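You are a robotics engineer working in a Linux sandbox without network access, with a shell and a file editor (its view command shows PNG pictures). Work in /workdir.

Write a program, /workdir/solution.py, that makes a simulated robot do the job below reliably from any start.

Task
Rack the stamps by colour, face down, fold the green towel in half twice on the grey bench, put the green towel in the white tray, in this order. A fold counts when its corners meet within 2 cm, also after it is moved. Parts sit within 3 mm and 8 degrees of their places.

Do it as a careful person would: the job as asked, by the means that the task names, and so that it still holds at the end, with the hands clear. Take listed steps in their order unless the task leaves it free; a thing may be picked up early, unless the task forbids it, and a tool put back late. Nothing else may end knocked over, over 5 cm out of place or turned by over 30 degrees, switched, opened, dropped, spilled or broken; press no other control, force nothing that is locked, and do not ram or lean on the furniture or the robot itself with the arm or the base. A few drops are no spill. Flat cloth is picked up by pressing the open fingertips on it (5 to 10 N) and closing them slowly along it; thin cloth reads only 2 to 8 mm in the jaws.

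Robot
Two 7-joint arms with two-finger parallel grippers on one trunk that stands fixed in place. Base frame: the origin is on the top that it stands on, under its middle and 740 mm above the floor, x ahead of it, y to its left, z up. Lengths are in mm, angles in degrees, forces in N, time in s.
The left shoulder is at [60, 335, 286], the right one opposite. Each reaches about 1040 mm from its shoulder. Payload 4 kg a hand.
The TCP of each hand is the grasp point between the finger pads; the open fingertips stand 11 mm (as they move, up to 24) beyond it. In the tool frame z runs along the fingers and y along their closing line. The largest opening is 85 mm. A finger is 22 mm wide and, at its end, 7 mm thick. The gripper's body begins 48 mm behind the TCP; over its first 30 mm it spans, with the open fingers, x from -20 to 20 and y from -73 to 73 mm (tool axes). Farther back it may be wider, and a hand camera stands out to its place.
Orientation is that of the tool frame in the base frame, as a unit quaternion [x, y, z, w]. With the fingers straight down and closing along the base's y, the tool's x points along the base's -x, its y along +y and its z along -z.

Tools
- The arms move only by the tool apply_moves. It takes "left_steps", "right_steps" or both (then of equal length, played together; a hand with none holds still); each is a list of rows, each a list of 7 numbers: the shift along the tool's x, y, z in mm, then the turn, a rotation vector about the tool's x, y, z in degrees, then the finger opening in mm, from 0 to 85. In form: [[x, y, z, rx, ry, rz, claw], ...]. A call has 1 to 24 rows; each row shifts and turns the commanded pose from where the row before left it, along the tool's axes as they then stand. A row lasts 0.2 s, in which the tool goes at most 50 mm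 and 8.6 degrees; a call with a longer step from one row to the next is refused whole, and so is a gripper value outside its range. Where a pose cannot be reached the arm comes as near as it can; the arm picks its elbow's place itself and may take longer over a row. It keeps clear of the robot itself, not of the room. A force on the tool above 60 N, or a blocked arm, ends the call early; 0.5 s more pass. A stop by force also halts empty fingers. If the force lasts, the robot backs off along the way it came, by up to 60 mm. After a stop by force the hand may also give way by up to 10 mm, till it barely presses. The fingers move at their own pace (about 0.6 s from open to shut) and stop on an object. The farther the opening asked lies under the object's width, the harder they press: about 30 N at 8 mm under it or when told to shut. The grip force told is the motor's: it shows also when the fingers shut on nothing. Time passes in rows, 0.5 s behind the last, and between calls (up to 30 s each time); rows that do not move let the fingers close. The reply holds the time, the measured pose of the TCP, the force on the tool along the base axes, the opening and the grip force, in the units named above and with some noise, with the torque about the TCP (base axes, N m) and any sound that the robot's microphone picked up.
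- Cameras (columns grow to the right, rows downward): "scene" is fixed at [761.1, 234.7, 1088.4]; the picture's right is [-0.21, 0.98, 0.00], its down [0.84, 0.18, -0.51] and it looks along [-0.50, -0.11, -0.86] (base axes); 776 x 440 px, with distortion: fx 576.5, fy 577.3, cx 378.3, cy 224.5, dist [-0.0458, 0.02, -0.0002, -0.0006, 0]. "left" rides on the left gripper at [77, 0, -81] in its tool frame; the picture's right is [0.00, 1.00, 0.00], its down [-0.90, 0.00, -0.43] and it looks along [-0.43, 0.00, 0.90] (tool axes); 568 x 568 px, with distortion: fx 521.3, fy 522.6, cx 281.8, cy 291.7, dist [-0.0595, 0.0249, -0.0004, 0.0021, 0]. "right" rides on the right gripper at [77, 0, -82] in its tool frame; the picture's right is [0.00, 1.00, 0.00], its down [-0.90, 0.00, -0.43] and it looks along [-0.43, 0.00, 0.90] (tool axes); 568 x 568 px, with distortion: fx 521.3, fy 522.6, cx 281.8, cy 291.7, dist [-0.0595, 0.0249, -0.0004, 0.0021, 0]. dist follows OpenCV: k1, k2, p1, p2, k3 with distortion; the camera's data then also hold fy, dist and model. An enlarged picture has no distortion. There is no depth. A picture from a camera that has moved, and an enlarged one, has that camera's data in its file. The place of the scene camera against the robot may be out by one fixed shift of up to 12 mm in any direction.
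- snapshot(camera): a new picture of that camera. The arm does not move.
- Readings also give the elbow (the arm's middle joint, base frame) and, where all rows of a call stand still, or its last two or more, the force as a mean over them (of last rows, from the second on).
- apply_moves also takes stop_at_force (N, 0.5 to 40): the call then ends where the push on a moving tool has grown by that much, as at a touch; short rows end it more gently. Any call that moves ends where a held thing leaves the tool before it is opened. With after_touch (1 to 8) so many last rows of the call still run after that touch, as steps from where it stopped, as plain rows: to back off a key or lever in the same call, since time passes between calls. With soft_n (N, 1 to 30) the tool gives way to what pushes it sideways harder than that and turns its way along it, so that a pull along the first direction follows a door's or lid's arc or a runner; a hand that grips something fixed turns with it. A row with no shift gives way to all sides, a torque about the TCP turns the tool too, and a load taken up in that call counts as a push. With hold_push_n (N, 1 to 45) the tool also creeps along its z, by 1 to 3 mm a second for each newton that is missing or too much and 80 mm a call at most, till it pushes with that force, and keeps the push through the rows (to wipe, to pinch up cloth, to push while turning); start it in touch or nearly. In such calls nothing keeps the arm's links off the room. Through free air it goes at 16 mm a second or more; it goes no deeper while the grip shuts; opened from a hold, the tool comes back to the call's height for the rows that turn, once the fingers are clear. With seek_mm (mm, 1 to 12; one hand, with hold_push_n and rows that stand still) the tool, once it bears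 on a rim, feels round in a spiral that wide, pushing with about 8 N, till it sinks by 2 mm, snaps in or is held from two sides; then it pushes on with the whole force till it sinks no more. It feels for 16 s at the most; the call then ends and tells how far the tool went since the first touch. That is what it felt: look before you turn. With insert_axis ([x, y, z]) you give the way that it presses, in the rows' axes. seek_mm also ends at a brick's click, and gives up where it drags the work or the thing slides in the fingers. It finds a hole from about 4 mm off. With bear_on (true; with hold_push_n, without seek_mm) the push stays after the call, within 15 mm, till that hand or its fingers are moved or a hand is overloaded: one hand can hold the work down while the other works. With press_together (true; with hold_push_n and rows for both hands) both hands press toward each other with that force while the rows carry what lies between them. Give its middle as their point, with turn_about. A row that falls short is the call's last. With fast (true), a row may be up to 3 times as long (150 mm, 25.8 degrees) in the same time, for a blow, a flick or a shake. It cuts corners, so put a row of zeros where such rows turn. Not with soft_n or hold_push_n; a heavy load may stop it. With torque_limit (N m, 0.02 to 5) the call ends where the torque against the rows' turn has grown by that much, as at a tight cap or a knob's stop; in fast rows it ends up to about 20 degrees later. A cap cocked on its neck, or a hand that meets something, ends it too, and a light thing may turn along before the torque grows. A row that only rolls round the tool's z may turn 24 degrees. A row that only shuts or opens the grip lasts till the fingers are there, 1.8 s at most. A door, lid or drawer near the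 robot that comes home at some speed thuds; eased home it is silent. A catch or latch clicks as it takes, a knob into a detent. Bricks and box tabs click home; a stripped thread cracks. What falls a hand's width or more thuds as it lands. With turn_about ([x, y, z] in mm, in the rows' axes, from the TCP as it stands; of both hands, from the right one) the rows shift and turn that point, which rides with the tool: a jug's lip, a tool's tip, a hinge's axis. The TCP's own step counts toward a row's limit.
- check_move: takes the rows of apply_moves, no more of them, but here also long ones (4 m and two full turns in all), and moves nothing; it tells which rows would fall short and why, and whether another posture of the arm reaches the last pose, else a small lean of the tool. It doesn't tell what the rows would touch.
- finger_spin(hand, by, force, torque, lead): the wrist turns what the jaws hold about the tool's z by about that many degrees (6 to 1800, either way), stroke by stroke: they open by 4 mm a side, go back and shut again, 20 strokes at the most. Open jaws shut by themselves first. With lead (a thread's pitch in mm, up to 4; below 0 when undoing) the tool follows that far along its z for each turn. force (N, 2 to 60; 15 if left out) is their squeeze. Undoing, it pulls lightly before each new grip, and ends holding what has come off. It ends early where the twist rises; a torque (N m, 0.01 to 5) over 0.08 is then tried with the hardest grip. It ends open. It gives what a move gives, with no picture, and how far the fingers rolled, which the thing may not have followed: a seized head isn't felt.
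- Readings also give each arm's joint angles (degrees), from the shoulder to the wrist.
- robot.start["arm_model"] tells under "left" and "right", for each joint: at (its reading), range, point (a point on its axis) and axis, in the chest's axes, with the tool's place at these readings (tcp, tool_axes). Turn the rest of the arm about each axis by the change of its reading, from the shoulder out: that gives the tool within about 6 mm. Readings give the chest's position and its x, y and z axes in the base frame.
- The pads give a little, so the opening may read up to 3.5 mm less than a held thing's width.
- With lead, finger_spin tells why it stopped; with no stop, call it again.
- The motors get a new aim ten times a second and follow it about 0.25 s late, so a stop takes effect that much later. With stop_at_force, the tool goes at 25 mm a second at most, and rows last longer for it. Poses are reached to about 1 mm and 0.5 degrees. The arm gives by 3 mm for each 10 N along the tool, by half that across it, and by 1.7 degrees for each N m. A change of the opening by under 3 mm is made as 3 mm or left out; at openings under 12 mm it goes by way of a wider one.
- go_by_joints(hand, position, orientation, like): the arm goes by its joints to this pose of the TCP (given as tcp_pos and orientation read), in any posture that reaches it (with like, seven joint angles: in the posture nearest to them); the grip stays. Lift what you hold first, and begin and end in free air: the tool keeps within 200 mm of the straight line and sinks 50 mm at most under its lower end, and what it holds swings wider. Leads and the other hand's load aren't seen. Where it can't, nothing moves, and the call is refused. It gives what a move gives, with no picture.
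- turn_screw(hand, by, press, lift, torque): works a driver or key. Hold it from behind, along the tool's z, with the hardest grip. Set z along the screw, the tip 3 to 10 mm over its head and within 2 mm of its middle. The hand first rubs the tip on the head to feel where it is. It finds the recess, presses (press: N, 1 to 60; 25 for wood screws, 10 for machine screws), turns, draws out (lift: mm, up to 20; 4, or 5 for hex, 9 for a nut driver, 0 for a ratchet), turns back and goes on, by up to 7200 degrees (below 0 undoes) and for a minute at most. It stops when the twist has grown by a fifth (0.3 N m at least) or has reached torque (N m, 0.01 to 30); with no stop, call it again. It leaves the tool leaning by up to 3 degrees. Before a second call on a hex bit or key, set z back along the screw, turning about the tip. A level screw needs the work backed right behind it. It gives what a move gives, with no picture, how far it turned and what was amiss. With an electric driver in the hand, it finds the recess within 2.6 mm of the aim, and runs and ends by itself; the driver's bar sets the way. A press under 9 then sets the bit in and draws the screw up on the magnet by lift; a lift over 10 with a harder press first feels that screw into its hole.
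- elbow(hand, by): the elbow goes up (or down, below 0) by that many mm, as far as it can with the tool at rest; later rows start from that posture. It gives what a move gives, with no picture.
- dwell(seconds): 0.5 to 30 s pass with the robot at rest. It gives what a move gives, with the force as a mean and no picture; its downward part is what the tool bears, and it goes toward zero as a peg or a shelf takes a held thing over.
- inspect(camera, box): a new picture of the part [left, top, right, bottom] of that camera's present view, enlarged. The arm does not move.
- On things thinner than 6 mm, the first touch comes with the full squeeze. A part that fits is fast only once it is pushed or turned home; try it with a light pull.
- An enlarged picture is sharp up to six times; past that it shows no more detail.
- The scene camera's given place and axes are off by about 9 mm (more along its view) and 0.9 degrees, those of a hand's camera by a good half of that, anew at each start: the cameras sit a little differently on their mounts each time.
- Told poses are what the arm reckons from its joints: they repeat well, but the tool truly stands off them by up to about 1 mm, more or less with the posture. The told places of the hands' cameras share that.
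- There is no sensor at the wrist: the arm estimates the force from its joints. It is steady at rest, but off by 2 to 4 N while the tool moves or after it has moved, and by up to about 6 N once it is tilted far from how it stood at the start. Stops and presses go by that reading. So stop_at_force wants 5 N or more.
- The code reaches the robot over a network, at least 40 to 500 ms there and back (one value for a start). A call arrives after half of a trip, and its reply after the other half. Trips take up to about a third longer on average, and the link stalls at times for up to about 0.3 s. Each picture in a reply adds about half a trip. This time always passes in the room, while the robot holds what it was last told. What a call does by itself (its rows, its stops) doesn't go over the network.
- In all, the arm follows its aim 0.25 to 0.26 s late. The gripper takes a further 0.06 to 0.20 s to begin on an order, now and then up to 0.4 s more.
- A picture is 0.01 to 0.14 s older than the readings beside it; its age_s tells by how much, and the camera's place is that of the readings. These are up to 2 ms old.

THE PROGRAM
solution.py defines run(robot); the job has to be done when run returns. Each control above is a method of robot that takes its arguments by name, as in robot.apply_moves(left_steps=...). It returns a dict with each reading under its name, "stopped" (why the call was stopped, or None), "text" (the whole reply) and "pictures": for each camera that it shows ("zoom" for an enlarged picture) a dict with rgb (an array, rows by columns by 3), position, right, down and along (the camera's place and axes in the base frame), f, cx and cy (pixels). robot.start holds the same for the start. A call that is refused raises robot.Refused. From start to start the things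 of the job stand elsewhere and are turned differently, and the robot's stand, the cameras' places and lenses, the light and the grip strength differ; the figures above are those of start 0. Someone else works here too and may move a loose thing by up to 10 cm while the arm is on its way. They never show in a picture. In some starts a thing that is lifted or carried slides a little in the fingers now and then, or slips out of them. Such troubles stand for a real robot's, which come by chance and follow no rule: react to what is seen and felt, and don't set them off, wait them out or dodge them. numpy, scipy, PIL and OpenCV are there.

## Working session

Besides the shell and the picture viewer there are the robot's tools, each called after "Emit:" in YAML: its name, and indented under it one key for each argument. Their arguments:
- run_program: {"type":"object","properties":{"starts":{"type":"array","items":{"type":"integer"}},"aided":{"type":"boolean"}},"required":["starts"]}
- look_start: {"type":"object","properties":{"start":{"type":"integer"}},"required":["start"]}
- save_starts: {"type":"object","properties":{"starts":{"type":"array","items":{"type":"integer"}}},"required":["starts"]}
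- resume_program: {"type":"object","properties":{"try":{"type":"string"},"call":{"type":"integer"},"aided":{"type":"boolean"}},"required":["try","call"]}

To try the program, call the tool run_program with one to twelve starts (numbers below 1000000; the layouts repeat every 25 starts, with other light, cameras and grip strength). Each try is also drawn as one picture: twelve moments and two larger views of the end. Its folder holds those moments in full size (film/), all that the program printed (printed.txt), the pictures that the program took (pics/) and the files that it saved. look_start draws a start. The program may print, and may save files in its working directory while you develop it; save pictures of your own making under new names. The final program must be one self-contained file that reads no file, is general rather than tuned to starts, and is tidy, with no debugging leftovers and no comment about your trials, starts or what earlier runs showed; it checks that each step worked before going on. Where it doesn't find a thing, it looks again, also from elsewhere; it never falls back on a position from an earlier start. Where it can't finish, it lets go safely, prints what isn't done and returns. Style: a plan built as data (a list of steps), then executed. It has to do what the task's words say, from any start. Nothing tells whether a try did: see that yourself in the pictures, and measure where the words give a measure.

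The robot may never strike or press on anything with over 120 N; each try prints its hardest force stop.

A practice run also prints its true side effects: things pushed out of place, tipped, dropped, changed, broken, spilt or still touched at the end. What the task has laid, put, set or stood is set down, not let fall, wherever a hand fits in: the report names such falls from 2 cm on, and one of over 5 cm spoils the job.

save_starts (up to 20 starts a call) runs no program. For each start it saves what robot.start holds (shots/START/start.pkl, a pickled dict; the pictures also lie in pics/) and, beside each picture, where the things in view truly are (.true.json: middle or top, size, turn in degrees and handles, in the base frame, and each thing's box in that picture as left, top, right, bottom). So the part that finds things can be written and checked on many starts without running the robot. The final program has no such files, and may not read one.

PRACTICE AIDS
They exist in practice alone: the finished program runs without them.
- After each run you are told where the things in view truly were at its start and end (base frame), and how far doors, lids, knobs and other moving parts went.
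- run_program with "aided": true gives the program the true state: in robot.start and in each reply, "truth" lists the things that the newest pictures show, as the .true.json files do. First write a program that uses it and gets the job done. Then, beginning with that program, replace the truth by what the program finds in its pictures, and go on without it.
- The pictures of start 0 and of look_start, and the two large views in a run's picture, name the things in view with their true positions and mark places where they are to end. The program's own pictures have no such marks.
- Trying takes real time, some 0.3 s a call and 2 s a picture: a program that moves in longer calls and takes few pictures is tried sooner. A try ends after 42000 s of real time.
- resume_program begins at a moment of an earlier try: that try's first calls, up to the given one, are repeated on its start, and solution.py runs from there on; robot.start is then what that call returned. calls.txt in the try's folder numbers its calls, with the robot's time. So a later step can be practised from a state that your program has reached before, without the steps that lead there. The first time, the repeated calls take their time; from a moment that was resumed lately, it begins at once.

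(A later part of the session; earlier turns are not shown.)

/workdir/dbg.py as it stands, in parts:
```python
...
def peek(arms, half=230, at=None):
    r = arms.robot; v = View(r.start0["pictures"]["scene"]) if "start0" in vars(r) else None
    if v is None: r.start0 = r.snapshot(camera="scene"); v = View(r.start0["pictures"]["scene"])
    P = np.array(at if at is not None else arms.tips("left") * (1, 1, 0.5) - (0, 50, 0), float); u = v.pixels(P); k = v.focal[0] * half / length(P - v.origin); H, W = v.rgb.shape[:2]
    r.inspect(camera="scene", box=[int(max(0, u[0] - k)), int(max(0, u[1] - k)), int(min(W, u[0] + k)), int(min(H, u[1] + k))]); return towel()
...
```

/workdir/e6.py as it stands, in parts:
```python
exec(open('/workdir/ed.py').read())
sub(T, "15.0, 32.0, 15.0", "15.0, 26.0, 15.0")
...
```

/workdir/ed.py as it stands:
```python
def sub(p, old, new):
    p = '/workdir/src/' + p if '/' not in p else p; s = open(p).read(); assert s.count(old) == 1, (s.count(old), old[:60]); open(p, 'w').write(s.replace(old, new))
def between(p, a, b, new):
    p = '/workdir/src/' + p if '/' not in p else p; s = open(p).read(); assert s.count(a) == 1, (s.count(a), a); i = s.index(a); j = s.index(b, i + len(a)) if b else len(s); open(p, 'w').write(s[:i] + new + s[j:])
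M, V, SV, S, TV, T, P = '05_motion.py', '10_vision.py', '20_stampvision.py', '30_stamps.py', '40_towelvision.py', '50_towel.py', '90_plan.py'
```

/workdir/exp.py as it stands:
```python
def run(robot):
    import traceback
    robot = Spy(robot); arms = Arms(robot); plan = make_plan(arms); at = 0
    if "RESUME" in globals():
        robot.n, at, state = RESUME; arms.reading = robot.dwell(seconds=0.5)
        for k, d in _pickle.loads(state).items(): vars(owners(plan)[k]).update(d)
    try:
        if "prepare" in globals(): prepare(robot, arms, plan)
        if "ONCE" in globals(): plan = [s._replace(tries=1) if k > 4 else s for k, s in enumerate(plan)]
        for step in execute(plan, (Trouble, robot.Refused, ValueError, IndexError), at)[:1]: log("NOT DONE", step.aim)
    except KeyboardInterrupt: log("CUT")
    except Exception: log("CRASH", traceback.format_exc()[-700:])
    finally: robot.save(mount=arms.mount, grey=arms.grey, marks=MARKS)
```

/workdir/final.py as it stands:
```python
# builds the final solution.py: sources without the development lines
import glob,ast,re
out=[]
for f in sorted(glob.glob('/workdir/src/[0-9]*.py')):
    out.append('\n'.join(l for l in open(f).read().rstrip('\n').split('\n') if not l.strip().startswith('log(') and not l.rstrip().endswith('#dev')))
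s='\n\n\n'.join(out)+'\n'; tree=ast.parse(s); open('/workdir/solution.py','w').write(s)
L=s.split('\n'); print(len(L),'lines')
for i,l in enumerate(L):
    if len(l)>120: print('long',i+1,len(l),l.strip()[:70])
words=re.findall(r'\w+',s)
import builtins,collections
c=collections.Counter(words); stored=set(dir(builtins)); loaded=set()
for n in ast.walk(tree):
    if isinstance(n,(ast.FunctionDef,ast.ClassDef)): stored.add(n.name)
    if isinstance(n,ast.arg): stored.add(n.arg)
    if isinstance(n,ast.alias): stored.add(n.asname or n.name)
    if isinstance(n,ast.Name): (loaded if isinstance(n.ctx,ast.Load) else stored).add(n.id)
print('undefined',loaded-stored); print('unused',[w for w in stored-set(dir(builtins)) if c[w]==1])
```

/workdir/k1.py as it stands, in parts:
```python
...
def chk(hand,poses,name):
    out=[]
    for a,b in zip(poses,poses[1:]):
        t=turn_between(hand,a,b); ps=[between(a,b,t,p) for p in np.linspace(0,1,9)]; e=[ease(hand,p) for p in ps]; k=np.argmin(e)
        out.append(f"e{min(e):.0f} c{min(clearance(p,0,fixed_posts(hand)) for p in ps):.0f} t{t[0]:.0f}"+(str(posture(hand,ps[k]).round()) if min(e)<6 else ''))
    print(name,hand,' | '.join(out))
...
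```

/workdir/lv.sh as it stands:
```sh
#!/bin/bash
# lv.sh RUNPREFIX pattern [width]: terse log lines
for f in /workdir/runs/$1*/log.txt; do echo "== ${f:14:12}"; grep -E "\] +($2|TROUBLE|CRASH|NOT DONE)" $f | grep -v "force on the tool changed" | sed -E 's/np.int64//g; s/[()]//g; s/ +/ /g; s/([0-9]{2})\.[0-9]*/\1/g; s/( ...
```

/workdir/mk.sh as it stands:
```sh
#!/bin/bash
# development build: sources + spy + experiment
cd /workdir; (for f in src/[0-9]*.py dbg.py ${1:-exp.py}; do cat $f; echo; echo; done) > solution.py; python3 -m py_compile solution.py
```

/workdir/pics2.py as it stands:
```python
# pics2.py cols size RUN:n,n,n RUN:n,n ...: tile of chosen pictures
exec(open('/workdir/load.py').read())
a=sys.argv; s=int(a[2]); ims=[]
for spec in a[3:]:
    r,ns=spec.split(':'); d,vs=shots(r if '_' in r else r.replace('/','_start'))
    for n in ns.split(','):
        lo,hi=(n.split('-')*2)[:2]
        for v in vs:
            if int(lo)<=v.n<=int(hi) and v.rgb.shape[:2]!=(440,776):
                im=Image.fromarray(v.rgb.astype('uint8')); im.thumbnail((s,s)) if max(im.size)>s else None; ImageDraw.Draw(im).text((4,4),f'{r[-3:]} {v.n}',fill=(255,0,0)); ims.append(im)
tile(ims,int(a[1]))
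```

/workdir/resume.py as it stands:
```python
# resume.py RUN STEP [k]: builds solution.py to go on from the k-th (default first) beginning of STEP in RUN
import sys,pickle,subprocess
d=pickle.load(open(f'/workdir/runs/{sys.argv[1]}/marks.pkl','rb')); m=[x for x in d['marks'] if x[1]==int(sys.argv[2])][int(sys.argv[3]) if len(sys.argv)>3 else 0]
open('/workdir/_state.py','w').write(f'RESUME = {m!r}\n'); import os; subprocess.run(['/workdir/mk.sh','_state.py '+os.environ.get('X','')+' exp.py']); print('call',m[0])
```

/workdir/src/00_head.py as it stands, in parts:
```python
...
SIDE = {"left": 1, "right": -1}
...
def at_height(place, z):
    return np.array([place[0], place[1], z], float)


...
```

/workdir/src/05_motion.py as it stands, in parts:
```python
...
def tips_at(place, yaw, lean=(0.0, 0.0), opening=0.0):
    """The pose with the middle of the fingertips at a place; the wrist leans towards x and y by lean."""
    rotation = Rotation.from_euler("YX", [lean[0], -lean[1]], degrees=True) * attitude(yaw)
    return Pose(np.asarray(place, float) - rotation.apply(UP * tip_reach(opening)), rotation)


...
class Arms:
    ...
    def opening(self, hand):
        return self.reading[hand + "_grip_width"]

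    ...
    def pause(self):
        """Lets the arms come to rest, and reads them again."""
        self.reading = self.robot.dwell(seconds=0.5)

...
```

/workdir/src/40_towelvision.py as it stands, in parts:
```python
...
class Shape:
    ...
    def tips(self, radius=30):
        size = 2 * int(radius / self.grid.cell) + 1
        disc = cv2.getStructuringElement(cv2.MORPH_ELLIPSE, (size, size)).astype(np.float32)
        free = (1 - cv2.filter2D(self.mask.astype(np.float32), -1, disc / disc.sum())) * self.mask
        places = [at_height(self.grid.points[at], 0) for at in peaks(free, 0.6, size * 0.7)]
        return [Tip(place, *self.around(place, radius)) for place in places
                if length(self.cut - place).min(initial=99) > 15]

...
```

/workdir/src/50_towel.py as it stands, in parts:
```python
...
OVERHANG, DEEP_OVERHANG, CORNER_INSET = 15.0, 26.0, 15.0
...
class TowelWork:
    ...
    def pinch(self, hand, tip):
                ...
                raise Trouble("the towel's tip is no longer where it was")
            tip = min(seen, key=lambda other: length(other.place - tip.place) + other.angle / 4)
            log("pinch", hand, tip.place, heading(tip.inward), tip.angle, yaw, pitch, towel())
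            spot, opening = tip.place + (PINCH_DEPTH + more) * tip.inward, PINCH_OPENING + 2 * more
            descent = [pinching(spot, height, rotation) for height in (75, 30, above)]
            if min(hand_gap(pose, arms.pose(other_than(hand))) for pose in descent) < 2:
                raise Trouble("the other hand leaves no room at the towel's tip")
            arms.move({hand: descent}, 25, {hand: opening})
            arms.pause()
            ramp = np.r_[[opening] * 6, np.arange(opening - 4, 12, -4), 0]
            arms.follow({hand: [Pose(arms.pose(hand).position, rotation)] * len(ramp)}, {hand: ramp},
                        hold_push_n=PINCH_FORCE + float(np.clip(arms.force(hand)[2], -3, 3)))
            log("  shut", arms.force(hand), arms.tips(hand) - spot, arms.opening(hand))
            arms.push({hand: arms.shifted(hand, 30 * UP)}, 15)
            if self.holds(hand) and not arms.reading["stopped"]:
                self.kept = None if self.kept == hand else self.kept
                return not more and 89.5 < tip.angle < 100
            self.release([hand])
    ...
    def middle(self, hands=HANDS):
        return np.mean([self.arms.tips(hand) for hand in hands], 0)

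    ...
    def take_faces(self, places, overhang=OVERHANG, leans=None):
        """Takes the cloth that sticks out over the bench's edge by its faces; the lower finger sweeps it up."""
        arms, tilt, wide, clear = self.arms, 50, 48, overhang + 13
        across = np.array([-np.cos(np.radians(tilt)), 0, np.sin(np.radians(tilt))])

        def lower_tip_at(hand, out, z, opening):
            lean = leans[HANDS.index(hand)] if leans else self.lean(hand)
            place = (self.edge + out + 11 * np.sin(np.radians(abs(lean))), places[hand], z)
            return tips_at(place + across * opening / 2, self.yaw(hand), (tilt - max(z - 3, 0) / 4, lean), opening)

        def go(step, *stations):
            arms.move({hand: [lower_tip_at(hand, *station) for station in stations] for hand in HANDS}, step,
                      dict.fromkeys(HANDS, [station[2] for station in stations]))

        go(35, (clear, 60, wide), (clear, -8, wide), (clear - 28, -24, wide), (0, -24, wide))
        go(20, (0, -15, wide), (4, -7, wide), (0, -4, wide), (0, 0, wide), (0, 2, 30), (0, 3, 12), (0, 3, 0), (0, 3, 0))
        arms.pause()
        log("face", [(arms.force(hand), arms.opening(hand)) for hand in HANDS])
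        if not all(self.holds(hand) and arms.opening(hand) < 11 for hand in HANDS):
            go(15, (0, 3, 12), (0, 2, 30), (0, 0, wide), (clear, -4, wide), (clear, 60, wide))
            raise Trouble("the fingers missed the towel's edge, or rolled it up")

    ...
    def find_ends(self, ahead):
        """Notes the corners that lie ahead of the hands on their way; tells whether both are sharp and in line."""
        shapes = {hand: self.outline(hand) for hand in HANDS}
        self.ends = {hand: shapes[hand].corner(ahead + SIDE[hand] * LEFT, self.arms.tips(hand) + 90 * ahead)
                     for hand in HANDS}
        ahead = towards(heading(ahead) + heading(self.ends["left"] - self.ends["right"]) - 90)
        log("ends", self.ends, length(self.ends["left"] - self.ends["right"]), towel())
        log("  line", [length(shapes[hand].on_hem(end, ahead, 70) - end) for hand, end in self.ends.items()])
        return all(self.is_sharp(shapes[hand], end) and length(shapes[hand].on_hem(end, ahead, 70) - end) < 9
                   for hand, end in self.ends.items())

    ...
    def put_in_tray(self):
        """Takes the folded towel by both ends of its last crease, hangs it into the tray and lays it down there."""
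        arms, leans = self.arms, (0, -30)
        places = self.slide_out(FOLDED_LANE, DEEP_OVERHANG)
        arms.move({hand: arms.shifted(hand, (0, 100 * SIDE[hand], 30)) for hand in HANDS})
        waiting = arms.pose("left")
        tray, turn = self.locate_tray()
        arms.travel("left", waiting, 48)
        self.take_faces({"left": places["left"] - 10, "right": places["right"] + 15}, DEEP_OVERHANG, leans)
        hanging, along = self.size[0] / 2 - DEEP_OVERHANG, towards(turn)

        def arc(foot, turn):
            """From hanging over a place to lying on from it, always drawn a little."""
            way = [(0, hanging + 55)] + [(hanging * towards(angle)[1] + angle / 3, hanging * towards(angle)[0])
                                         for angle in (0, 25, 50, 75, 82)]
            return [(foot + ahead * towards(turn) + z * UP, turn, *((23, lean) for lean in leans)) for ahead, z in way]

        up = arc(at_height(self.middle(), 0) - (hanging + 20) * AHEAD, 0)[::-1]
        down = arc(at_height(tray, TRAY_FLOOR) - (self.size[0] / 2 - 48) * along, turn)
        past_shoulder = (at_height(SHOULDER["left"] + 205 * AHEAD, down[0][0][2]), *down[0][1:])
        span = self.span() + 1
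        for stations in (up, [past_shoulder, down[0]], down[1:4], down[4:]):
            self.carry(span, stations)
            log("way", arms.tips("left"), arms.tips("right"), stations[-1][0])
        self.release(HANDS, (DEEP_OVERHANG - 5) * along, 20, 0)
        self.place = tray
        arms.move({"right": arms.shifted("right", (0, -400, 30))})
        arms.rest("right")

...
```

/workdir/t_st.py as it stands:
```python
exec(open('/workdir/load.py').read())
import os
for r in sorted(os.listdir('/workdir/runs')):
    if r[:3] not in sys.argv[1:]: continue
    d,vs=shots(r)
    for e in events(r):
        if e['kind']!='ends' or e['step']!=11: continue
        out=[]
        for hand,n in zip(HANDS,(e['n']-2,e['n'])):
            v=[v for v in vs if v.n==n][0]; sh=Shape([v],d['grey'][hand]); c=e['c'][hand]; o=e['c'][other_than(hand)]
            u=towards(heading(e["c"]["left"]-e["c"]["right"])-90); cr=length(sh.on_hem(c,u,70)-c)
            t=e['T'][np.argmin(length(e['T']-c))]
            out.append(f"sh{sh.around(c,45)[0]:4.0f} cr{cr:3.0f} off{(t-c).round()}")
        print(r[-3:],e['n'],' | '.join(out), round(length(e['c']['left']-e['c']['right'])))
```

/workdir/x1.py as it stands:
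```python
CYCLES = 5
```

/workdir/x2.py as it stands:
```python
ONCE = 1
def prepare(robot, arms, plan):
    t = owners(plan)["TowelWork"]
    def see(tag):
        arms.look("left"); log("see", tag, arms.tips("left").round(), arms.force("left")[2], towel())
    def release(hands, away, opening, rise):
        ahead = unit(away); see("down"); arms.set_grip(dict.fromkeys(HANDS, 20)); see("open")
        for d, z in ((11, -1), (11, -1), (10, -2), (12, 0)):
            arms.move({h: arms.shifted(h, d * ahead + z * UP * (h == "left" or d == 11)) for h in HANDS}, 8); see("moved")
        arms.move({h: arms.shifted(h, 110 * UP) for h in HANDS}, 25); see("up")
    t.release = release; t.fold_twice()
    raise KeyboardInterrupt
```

```bash
cd /workdir && sed -i 's/ahead, 70) - end) < 9$/ahead, 70) - end) < 7.5/' src/50_towel.py && X="x1.py" python3 resume.py 064_start309 18
```

```text
call 502
```

Emit:
resume_program:
  try: "064_start309"
  call: 502
  aided: true

```text
start 309: the program ran to its end; ended at 1786 s after 426 calls; force stops 0; side effects: none; picture: runs/065_start309/film.png
truly, at the start (base frame, mm): red clay stamp middle [332.0, 25.0, 25.0], turned 160.0 degrees; orange clay stamp middle [249.0, -235.0, 25.0], turned -136.0 degrees; yellow clay stamp middle [356.0, -112.0, 25.0], turned -110.0 degrees; green clay stamp middle [219.0, -13.0, 25.0], turned 124.0 degrees; blue clay stamp middle [248.0, -94.0, 25.0], turned 84.0 degrees; purple clay stamp middle [294.0, -176.0, 25.0], turned -26.0 degrees; pink clay stamp middle [411.0, -188.0, 25.0], turned 112.0 degrees; white clay stamp middle [240.0, -182.0, 25.0], turned 115.0 degrees; black clay stamp middle [361.0, 83.0, 25.0], turned 168.0 degrees; green towel middle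 [166.0, 168.0, 19.0], its own corners [[277.0, 230.0, 1.0], [161.0, 210.0, 2.0], [15.0, 207.0, 1.0], [135.0, 27.0, 1.0]], 35% lying open; grey bench top [100.0, 150.0, 0.0], turned 90.0 degrees; towel tray top [250.0, 510.0, 4.0], turned 90.0 degrees; white tray middle [250.0, 510.0, 15.0], turned 90.0 degrees
truly, at the end (base frame, mm): red clay stamp middle [95.0, -214.0, 33.0], turned 101.0 degrees; orange clay stamp middle [96.0, -171.0, 33.0], turned -136.0 degrees; yellow clay stamp middle [96.0, -125.0, 33.0], turned -110.0 degrees; green clay stamp middle [139.0, -214.0, 33.0], turned -131.0 degrees; blue clay stamp middle [140.0, -170.0, 33.0], turned 100.0 degrees; purple clay stamp middle [140.0, -126.0, 33.0], turned -41.0 degrees; pink clay stamp middle [183.0, -214.0, 33.0], turned 112.0 degrees; white clay stamp middle [184.0, -170.0, 33.0], turned 115.0 degrees; black clay stamp middle [183.0, -126.0, 33.0], turned -103.0 degrees; green towel middle [272.0, 518.0, 9.0], its own corners [[221.0, 618.0, 5.0], [223.0, 618.0, 10.0], [206.0, 618.0, 12.0], [209.0, 613.0, 5.0]], 27% lying open; grey bench top [100.0, 150.0, 0.0], turned 90.0 degrees; towel tray top [250.0, 510.0, 4.0], turned 90.0 degrees
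check the towel in the tray: the towel does not lie inside the tray
take the opposite corner: the towel does not hang open
take the towel by a short side: stopped in row 15 (right hand): the held thing left the tool; the commanded pose is now the measured one
```

```bash
cd /workdir && ./lv.sh 065 'kite|pinch|triangle|keep|hem|ends|fold|laid|face|slid|way|\[stop|\[ease|\[joints' 150; python3 pics2.py 5 300 065/309:505-530,900-930
```

```text
== 065_start309
515 TROUBLE check the towel in the tray the towel does not lie inside the tray
524 pinch left [231 430 0.] 38 107 232 -10 T[[240,619,32],[229,619,11],[225,619,13],[238,621,26]]
536 kite [230 166 0.] 312 96 15 T[[282,391,1],[231,166,1],[240,175,1],[252,373,1]]
539 pinch right [229 166 0.] 78 108 263 0 T[[282,391,1],[231,166,1],[240,175,1],[252,373,1]]
561 kite [279 1. 0.] 306 101 17 T[[211,-105,1],[301,-299,144],[302,-293,129],[208,-106,17]]
564 pinch left [284 12 0.] -83 100 107 0 T[[211,-105,1],[301,-299,144],[302,-293,129],[208,-106,17]]
580 kite [275 169 0.] 303 100 14 T[[273,388,1],[277,168,1],[298,179,1],[269,398,38]]
583 pinch right [276 168 0.] 79 96 258 0 T[[273,388,1],[277,168,1],[298,179,1],[269,398,38]]
603 kite [327 -2. 0.] 303 111 38 T[[208,-135,15],[305,-295,141],[303,-282,132],[209,-91,35]]
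608 pinch left [329 2. 0.] -129 116 41 0 T[[208,-135,15],[305,-295,141],[303,-282,132],[209,-91,35]]
626 kite [190 234 0.] 271 95 73 T[[221,365,24],[249,212,1],[191,233,3],[211,425,57]]
629 pinch right [190 233 0.] 36 91 218 0 T[[221,365,24],[249,212,1],[191,233,3],[211,425,57]]
637 TROUBLE take the opposite corner the towel does not hang open
637 keep right None ['right']
650 kite [316 24 0.] 322 99 11 T[[305,17,1],[270,-218,1],[307,-299,135],[236,-101,11]]
654 pinch left [317 24 0.] -105 100 75 0 T[[305,17,1],[270,-218,1],[307,-300,135],[236,-101,11]]
674 kite [282 25 0.] 437 90 31 T[[290,463,140],[235,285,1],[284,25,4],[114,215,6]]
677 pinch right [282 24 0.] 81 95 265 0 T[[290,463,140],[235,285,1],[284,25,4],[114,215,6]]
702 triangle left [416 114 0.] 265 T[[211,312,20],[412,124,13],[258,-170,7],[417,14,1]]
707 pinch right [418 128 0.] -169 134 345 0 T[[202,308,12],[412,124,13],[257,-170,7],[417,14,1]]
713 [stop] stopped in row 15 right hand: the held thing left the tool; the commanded pose is now the measured one
713 TROUBLE take the towel by a short side stopped in row 15 right hand: the held thing left the tool; the commanded pose is now the measured one
713 keep left right ['left']
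722 kite [345 58 0.] 410 85 47 T[[303,476,135],[221,297,1],[346,57,6],[207,239,10]]
725 pinch right [347 57 0.] 136 87 317 0 T[[303,477,135],[221,297,1],[346,57,6],[207,239,10]]
749 triangle left [421 117 0.] 267 T[[208,314,21],[418,126,13],[225,-167,15],[425,17,1]]
754 pinch right [423 118 0.] 165 131 344 0 T[[201,310,10],[418,126,13],[226,-167,15],[425,17,1]]
764 pinch right [432 140 0.] -171 123 345 0 T[[206,311,11],[426,138,13],[236,-168,10],[426,18,1]]
775 hem [0.3,[387,-61],[365,235],4,[87,98]] T[[178,205,166],[181,-66,181],[406,-54,7],[381,238,1]]
784 hem [0.2,[406,-55],[380,236],3,[86,98]] T[[247,207,2],[290,-67,15],[406,-54,6],[381,238,1]]
794 slid {[459,215],[462,-74]} T[[324,199,2],[346,-76,15],[463,-73,5],[461,218,-4]]
794 [ease] right 8 11 [477 -60 24] [22 82 0. 30 -19 114 67]
797 face [[-0.5,-0.8,0.3],1.6,[-0.1,2.6,-2.1],1.6]
806 ends {[356,220],[359,-70]} 290 T[[357,220,3],[356,-64,14],[274,-74,111],[275,220,112]]
812 laid T[[357,220,1],[358,-67,9],[361,-71,12],[357,225,3]]
828 fold T[[152,137,1],[443,119,6],[444,122,9],[149,134,2]]
828 fold is 2.3 [1.5 -12 ] 102
839 slid {[461,124],[464,-68]} T[[169,117,1],[462,123,5],[462,127,8],[166,114,2]]
842 face [[-1.3,0.,7.3],2.3,[-1.4,2.1,-1.4],2.3]
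850 ends {[168,116],[166,-71]} 187 T[[170,117,1],[266,123,106],[265,127,108],[167,114,2]]
853 [ease] right 5 6 [154 -62 36] [58 30 0. 141 -68 12 -82]
862 fold T[[174,117,1],[173,120,8],[169,123,7],[171,114,2]]
862 fold is 6.7 [-2.8 0.9] 105
868 [stop] stopped in row 3 left hand: the held thing left the tool; the commanded pose is now the measured one
873 slid {[464,122],[466,-67]} T[[325,122,1],[330,126,8],[322,127,8],[322,120,2]]
880 slid {[476,124],[474,-69]} T[[335,123,1],[343,129,8],[332,128,8],[332,120,2]]
889 [ease] left 9 12 [488 100 24] [19 81 0. 32 -16 114 -109]
894 face [[-0.5,0.2,1.8],10,[0.5,3.6,3.4],5.5]
898 way [310 100 175] [310 -40 172] [310 30 175]
903 way [149 579 180] [151 439 179] [151 510 179]
904 way [261 579 82 ] [259 440 82] [260 510 81]
905 way [298 580 21 ] [298 440 21] [298 510 20]
926 fold T[[221,618,5],[223,618,10],[206,618,12],[209,613,5]]
926 fold is -2.7 [7.8 -0.9] 105
```

```bash
cd /workdir && cat > e7.py <<'EOF'
exec(open('/workdir/ed.py').read())
sub(T, "arms, tilt, wide, clear = self.arms, 50, 48, overhang + 13\n", "arms, tilt, more = self.arms, 50, overhang - OVERHANG\n        wide, clear = 48 + 1.3 * more, 28 + more\n")
between(T, "        go(35, (clear, 60, wide)", "        arms.pause()\n        log(\"face\"", '''        go(35, (clear, 60, wide), (clear, -8 - more, wide), (more / 2, -24 - more, wide))
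        go(20, (more, -15 - more / 3, wide), (4, -7, wide), (0, -4, 48), (0, 0, 48), (0, 2, 30), (0, 3, 12),
           (0, 3, 0), (0, 3, 0))
''')
sub(T, "(0, 2, 30), (0, 0, wide), (clear", "(0, 2, 30), (0, 0, 48), (clear")
sub(T, '''log("way", arms.tips("left"), arms.tips("right"), stations[-1][0])''', '''log("way", arms.opening("left"), arms.opening("right"), "PEEK" in globals() and peek(arms, 170, at_height(self.middle(), 60)))''')
sub(T, '''        hanging, along = self.size[0] / 2''', '''        log("gripped", "PEEK" in globals() and peek(arms, 130, at_height(self.middle(), 0) - (60, 0, 0)))
        hanging, along = self.size[0] / 2''')
EOF
python3 e7.py && cat > k2.py <<'EOF'
__name__='x'
exec(open('/workdir/k1.py').read())
more=11; tilt=50; wide=48+1.3*more; clear=28+more
across = np.array([-np.cos(np.radians(tilt)), 0, np.sin(np.radians(tilt))])
for hand,lean,y in (("left",0,100),("right",-30,-40)):
    f=lambda out,z,o: tips_at((edge+out+11*np.sin(np.radians(abs(lean))),y,z)+across*o/2,90*SIDE[hand]-180,(tilt-max(z-3,0)/4,lean),o)
    chk(hand,[f(clear,60,wide),f(clear,-8-more,wide),f(more/2,-24-more,wide),f(more,-19,wide),f(0,0,48)],'face')
d=pickle.load(open('/workdir/shots/0/start.pkl','rb')) if __import__('os').path.exists('/workdir/shots/0/start.pkl') else None
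print([j['range'] for j in d['arm_model']['left']['joints']] if d and 'joints' in d['arm_model']['left'] else d and d['arm_model']['left'])
EOF
python3 k2.py | cut -c1-900; printf 'PEEK = 1\nONCE = 1\n' > x2.py; X="x2.py" python3 resume.py 064_start300 17
```

```text
face left e3 c408 t0[  19.   81.    0.   35.  -16.  112. -109.] | e3 c376 t0[  19.   81.    0.   35.  -16.  112. -109.] | e10 c376 t0 | e10 c377 t0
face right e22 c171 t0 | e22 c171 t0 | e27 c171 t0 | e27 c170 t0
{'at': [0.01, 17.79, -35.93, 81.31, 10.4, 84.23, 144.28], 'range': [[-175.0, 175.0], [-126.0, 126.0], [-175.0, 175.0], [2.0, 145.0], [-175.0, 175.0], [-117.0, 117.0], [-175.0, 175.0]], 'point': [[60.0, 330.0, -128.3], [60.0, 335.4, 0.0], [124.3, 341.7, 200.4], [185.0, 336.6, 401.8], [349.9, 210.5, 382.0], [435.4, 148.9, 371.3], [435.3, 148.8, 203.8]], 'axis': [[0.0, 0.0, -1.0], [0.0001, 1.0, 0.0], [0.3055, 0.0, 0.9522], [0.5589, 0.8097, -0.1793], [0.8082, -0.5802, -0.1007], [0.5832, 0.8123, 0.0003], [0.0, 0.0003, -1.0]], 'slides': [False, False, False, False, False, False, False], 'tcp': [435.3, 148.8, 61.8], 'tool_axes': [[-1.0, -0.0008, 0.0], [-0.0008, 1.0, 0.0003], [0.0, 0.0003, -1.0]]}
call 431
```

Emit:
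resume_program:
  try: "064_start300"
  call: 431
  aided: true

```text
start 300: the program ran to its end; ended at 816 s after 69 calls; force stops 0; side effects: none; picture: runs/066_start300/film.png
truly, at the start (base frame, mm): red clay stamp middle [395.0, -86.0, 25.0], turned 113.0 degrees; orange clay stamp middle [279.0, -161.0, 25.0], turned 35.0 degrees; yellow clay stamp middle [425.0, -265.0, 25.0], turned 19.0 degrees; green clay stamp middle [268.0, -88.0, 25.0], turned 104.0 degrees; blue clay stamp middle [289.0, -46.0, 25.0], turned -169.0 degrees; purple clay stamp middle [270.0, -237.0, 25.0], turned -82.0 degrees; pink clay stamp middle [353.0, -228.0, 25.0], turned -128.0 degrees; white clay stamp middle [188.0, -277.0, 25.0], turned -42.0 degrees; black clay stamp middle [217.0, 8.0, 25.0], turned 40.0 degrees; green towel middle [178.0, 152.0, 19.0], its own corners [[239.0, 262.0, 1.0], [172.0, 189.0, 1.0], [37.0, 133.0, 14.0], [115.0, 54.0, 1.0]], 22% lying open; grey bench top [100.0, 150.0, 0.0], turned 90.0 degrees; towel tray top [250.0, 510.0, 4.0], turned 90.0 degrees
truly, at the end (base frame, mm): red clay stamp middle [96.0, -213.0, 33.0], turned 68.0 degrees; orange clay stamp middle [96.0, -170.0, 33.0], turned 35.0 degrees; yellow clay stamp middle [96.0, -126.0, 33.0], turned 34.0 degrees; green clay stamp middle [141.0, -214.0, 33.0], turned 134.0 degrees; blue clay stamp middle [140.0, -171.0, 33.0], turned -168.0 degrees; purple clay stamp middle [140.0, -127.0, 33.0], turned -82.0 degrees; pink clay stamp middle [183.0, -214.0, 33.0], turned -128.0 degrees; white clay stamp middle [184.0, -169.0, 33.0], turned -41.0 degrees; black clay stamp middle [184.0, -125.0, 33.0], turned 39.0 degrees; green towel middle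 [259.0, 513.0, 8.0], its own corners [[194.0, 610.0, 12.0], [197.0, 608.0, 5.0], [191.0, 609.0, 7.0], [187.0, 609.0, 8.0]], 27% lying open; grey bench top [100.0, 150.0, 0.0], turned 90.0 degrees; towel tray top [250.0, 510.0, 4.0], turned 90.0 degrees
```

```bash
cd /workdir && ./lv.sh 066 'fold|face|slid|way|gripped|\[stop|\[ease|\[joints' 150; python3 pics2.py 4 380 066/300:435-500
```

```text
== 066_start300
442 slid {[466,126],[464,-64]} T[[323,131,8],[321,128,1],[320,128,3],[315,130,3]]
449 slid {[477,126],[476,-65]} T[[334,129,8],[331,126,1],[330,126,3],[326,128,3]]
463 face [[-4.,1.9,7.1],6.3,[-0.3,-0.3,5.2],7.3]
465 gripped T[[338,127,8],[334,125,1],[333,124,3],[329,126,3]]
470 way 5.3 6.3 T[[294,134,63],[319,129,54],[315,128,52],[293,130,54]]
476 way 5.3 6.3 T[[140,609,72],[165,604,64],[161,604,61],[139,606,63]]
478 way 5.3 6.3 T[[193,612,9],[197,609,5],[191,609,7],[186,610,8]]
480 way 5.3 6.3 T[[194,610,12],[198,609,5],[192,609,7],[188,609,8]]
498 fold T[[194,610,12],[197,608,5],[191,609,7],[187,609,8]]
498 fold is 3.4 [5.3 2.1] 106
```

View /workdir/view/a.png

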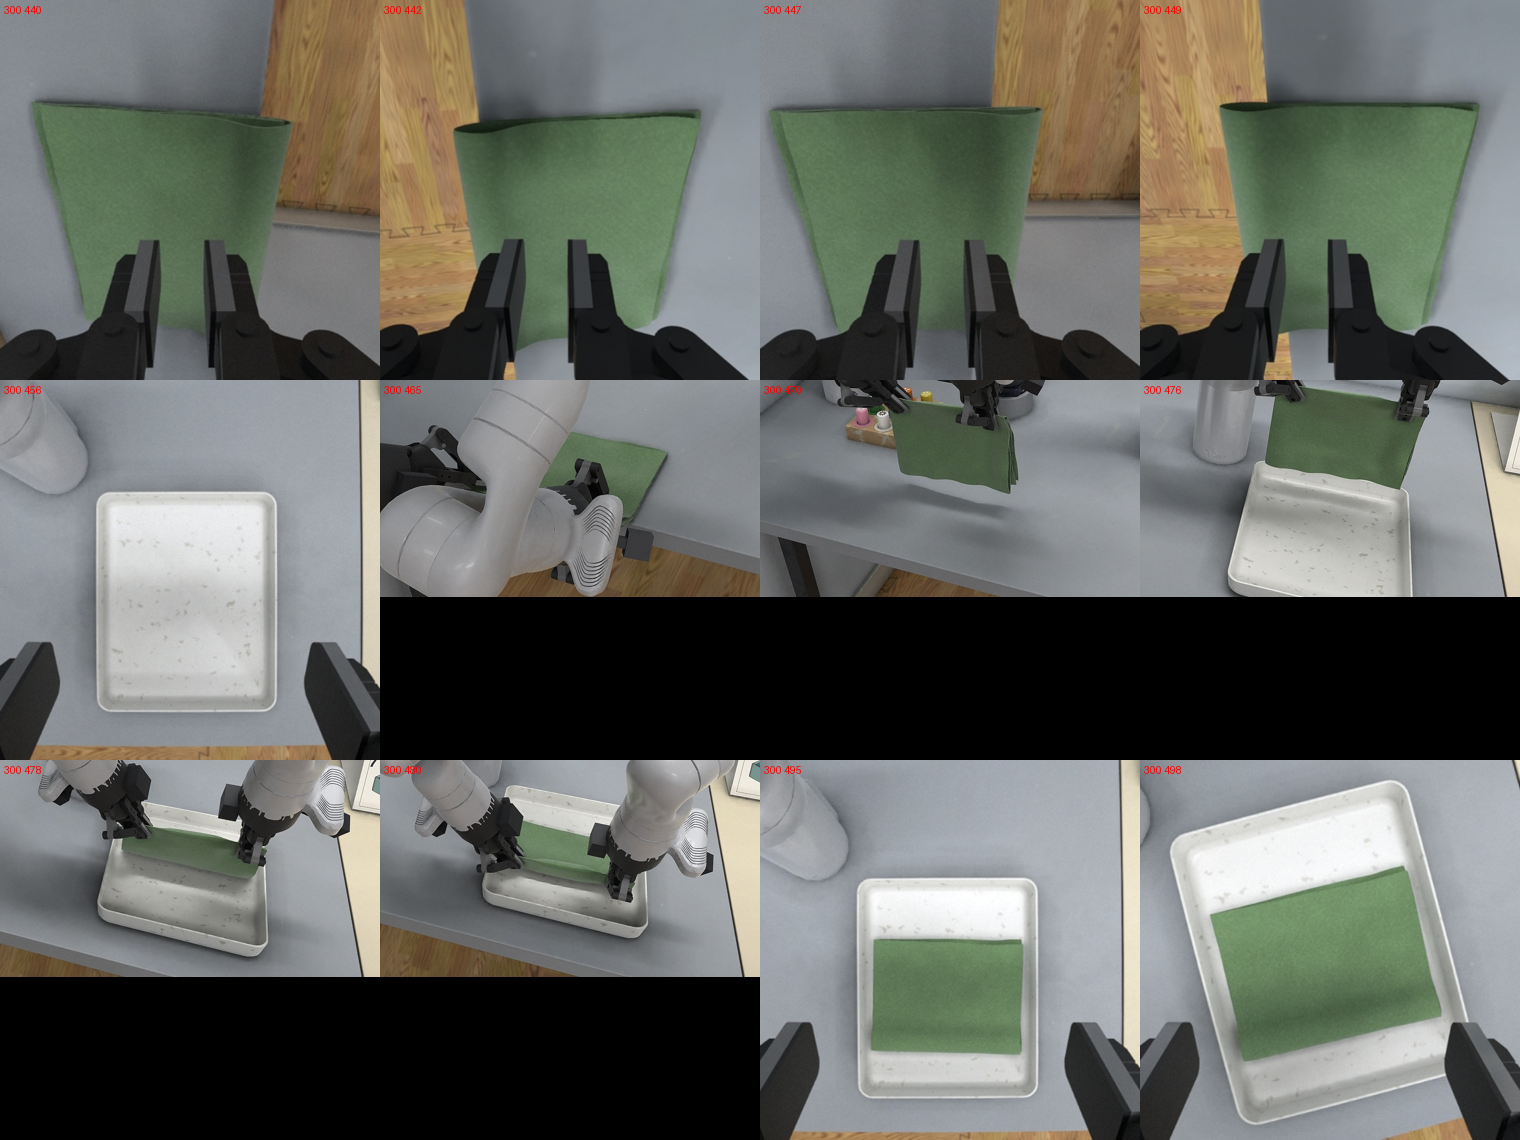

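```bash
cd /workdir && echo "CYCLES = 8" > x1.py && python3 final.py && ./mk.sh "x1.py exp.py"
```

```text
1747 lines
undefined {'trouble', 'further'}
unused []
```

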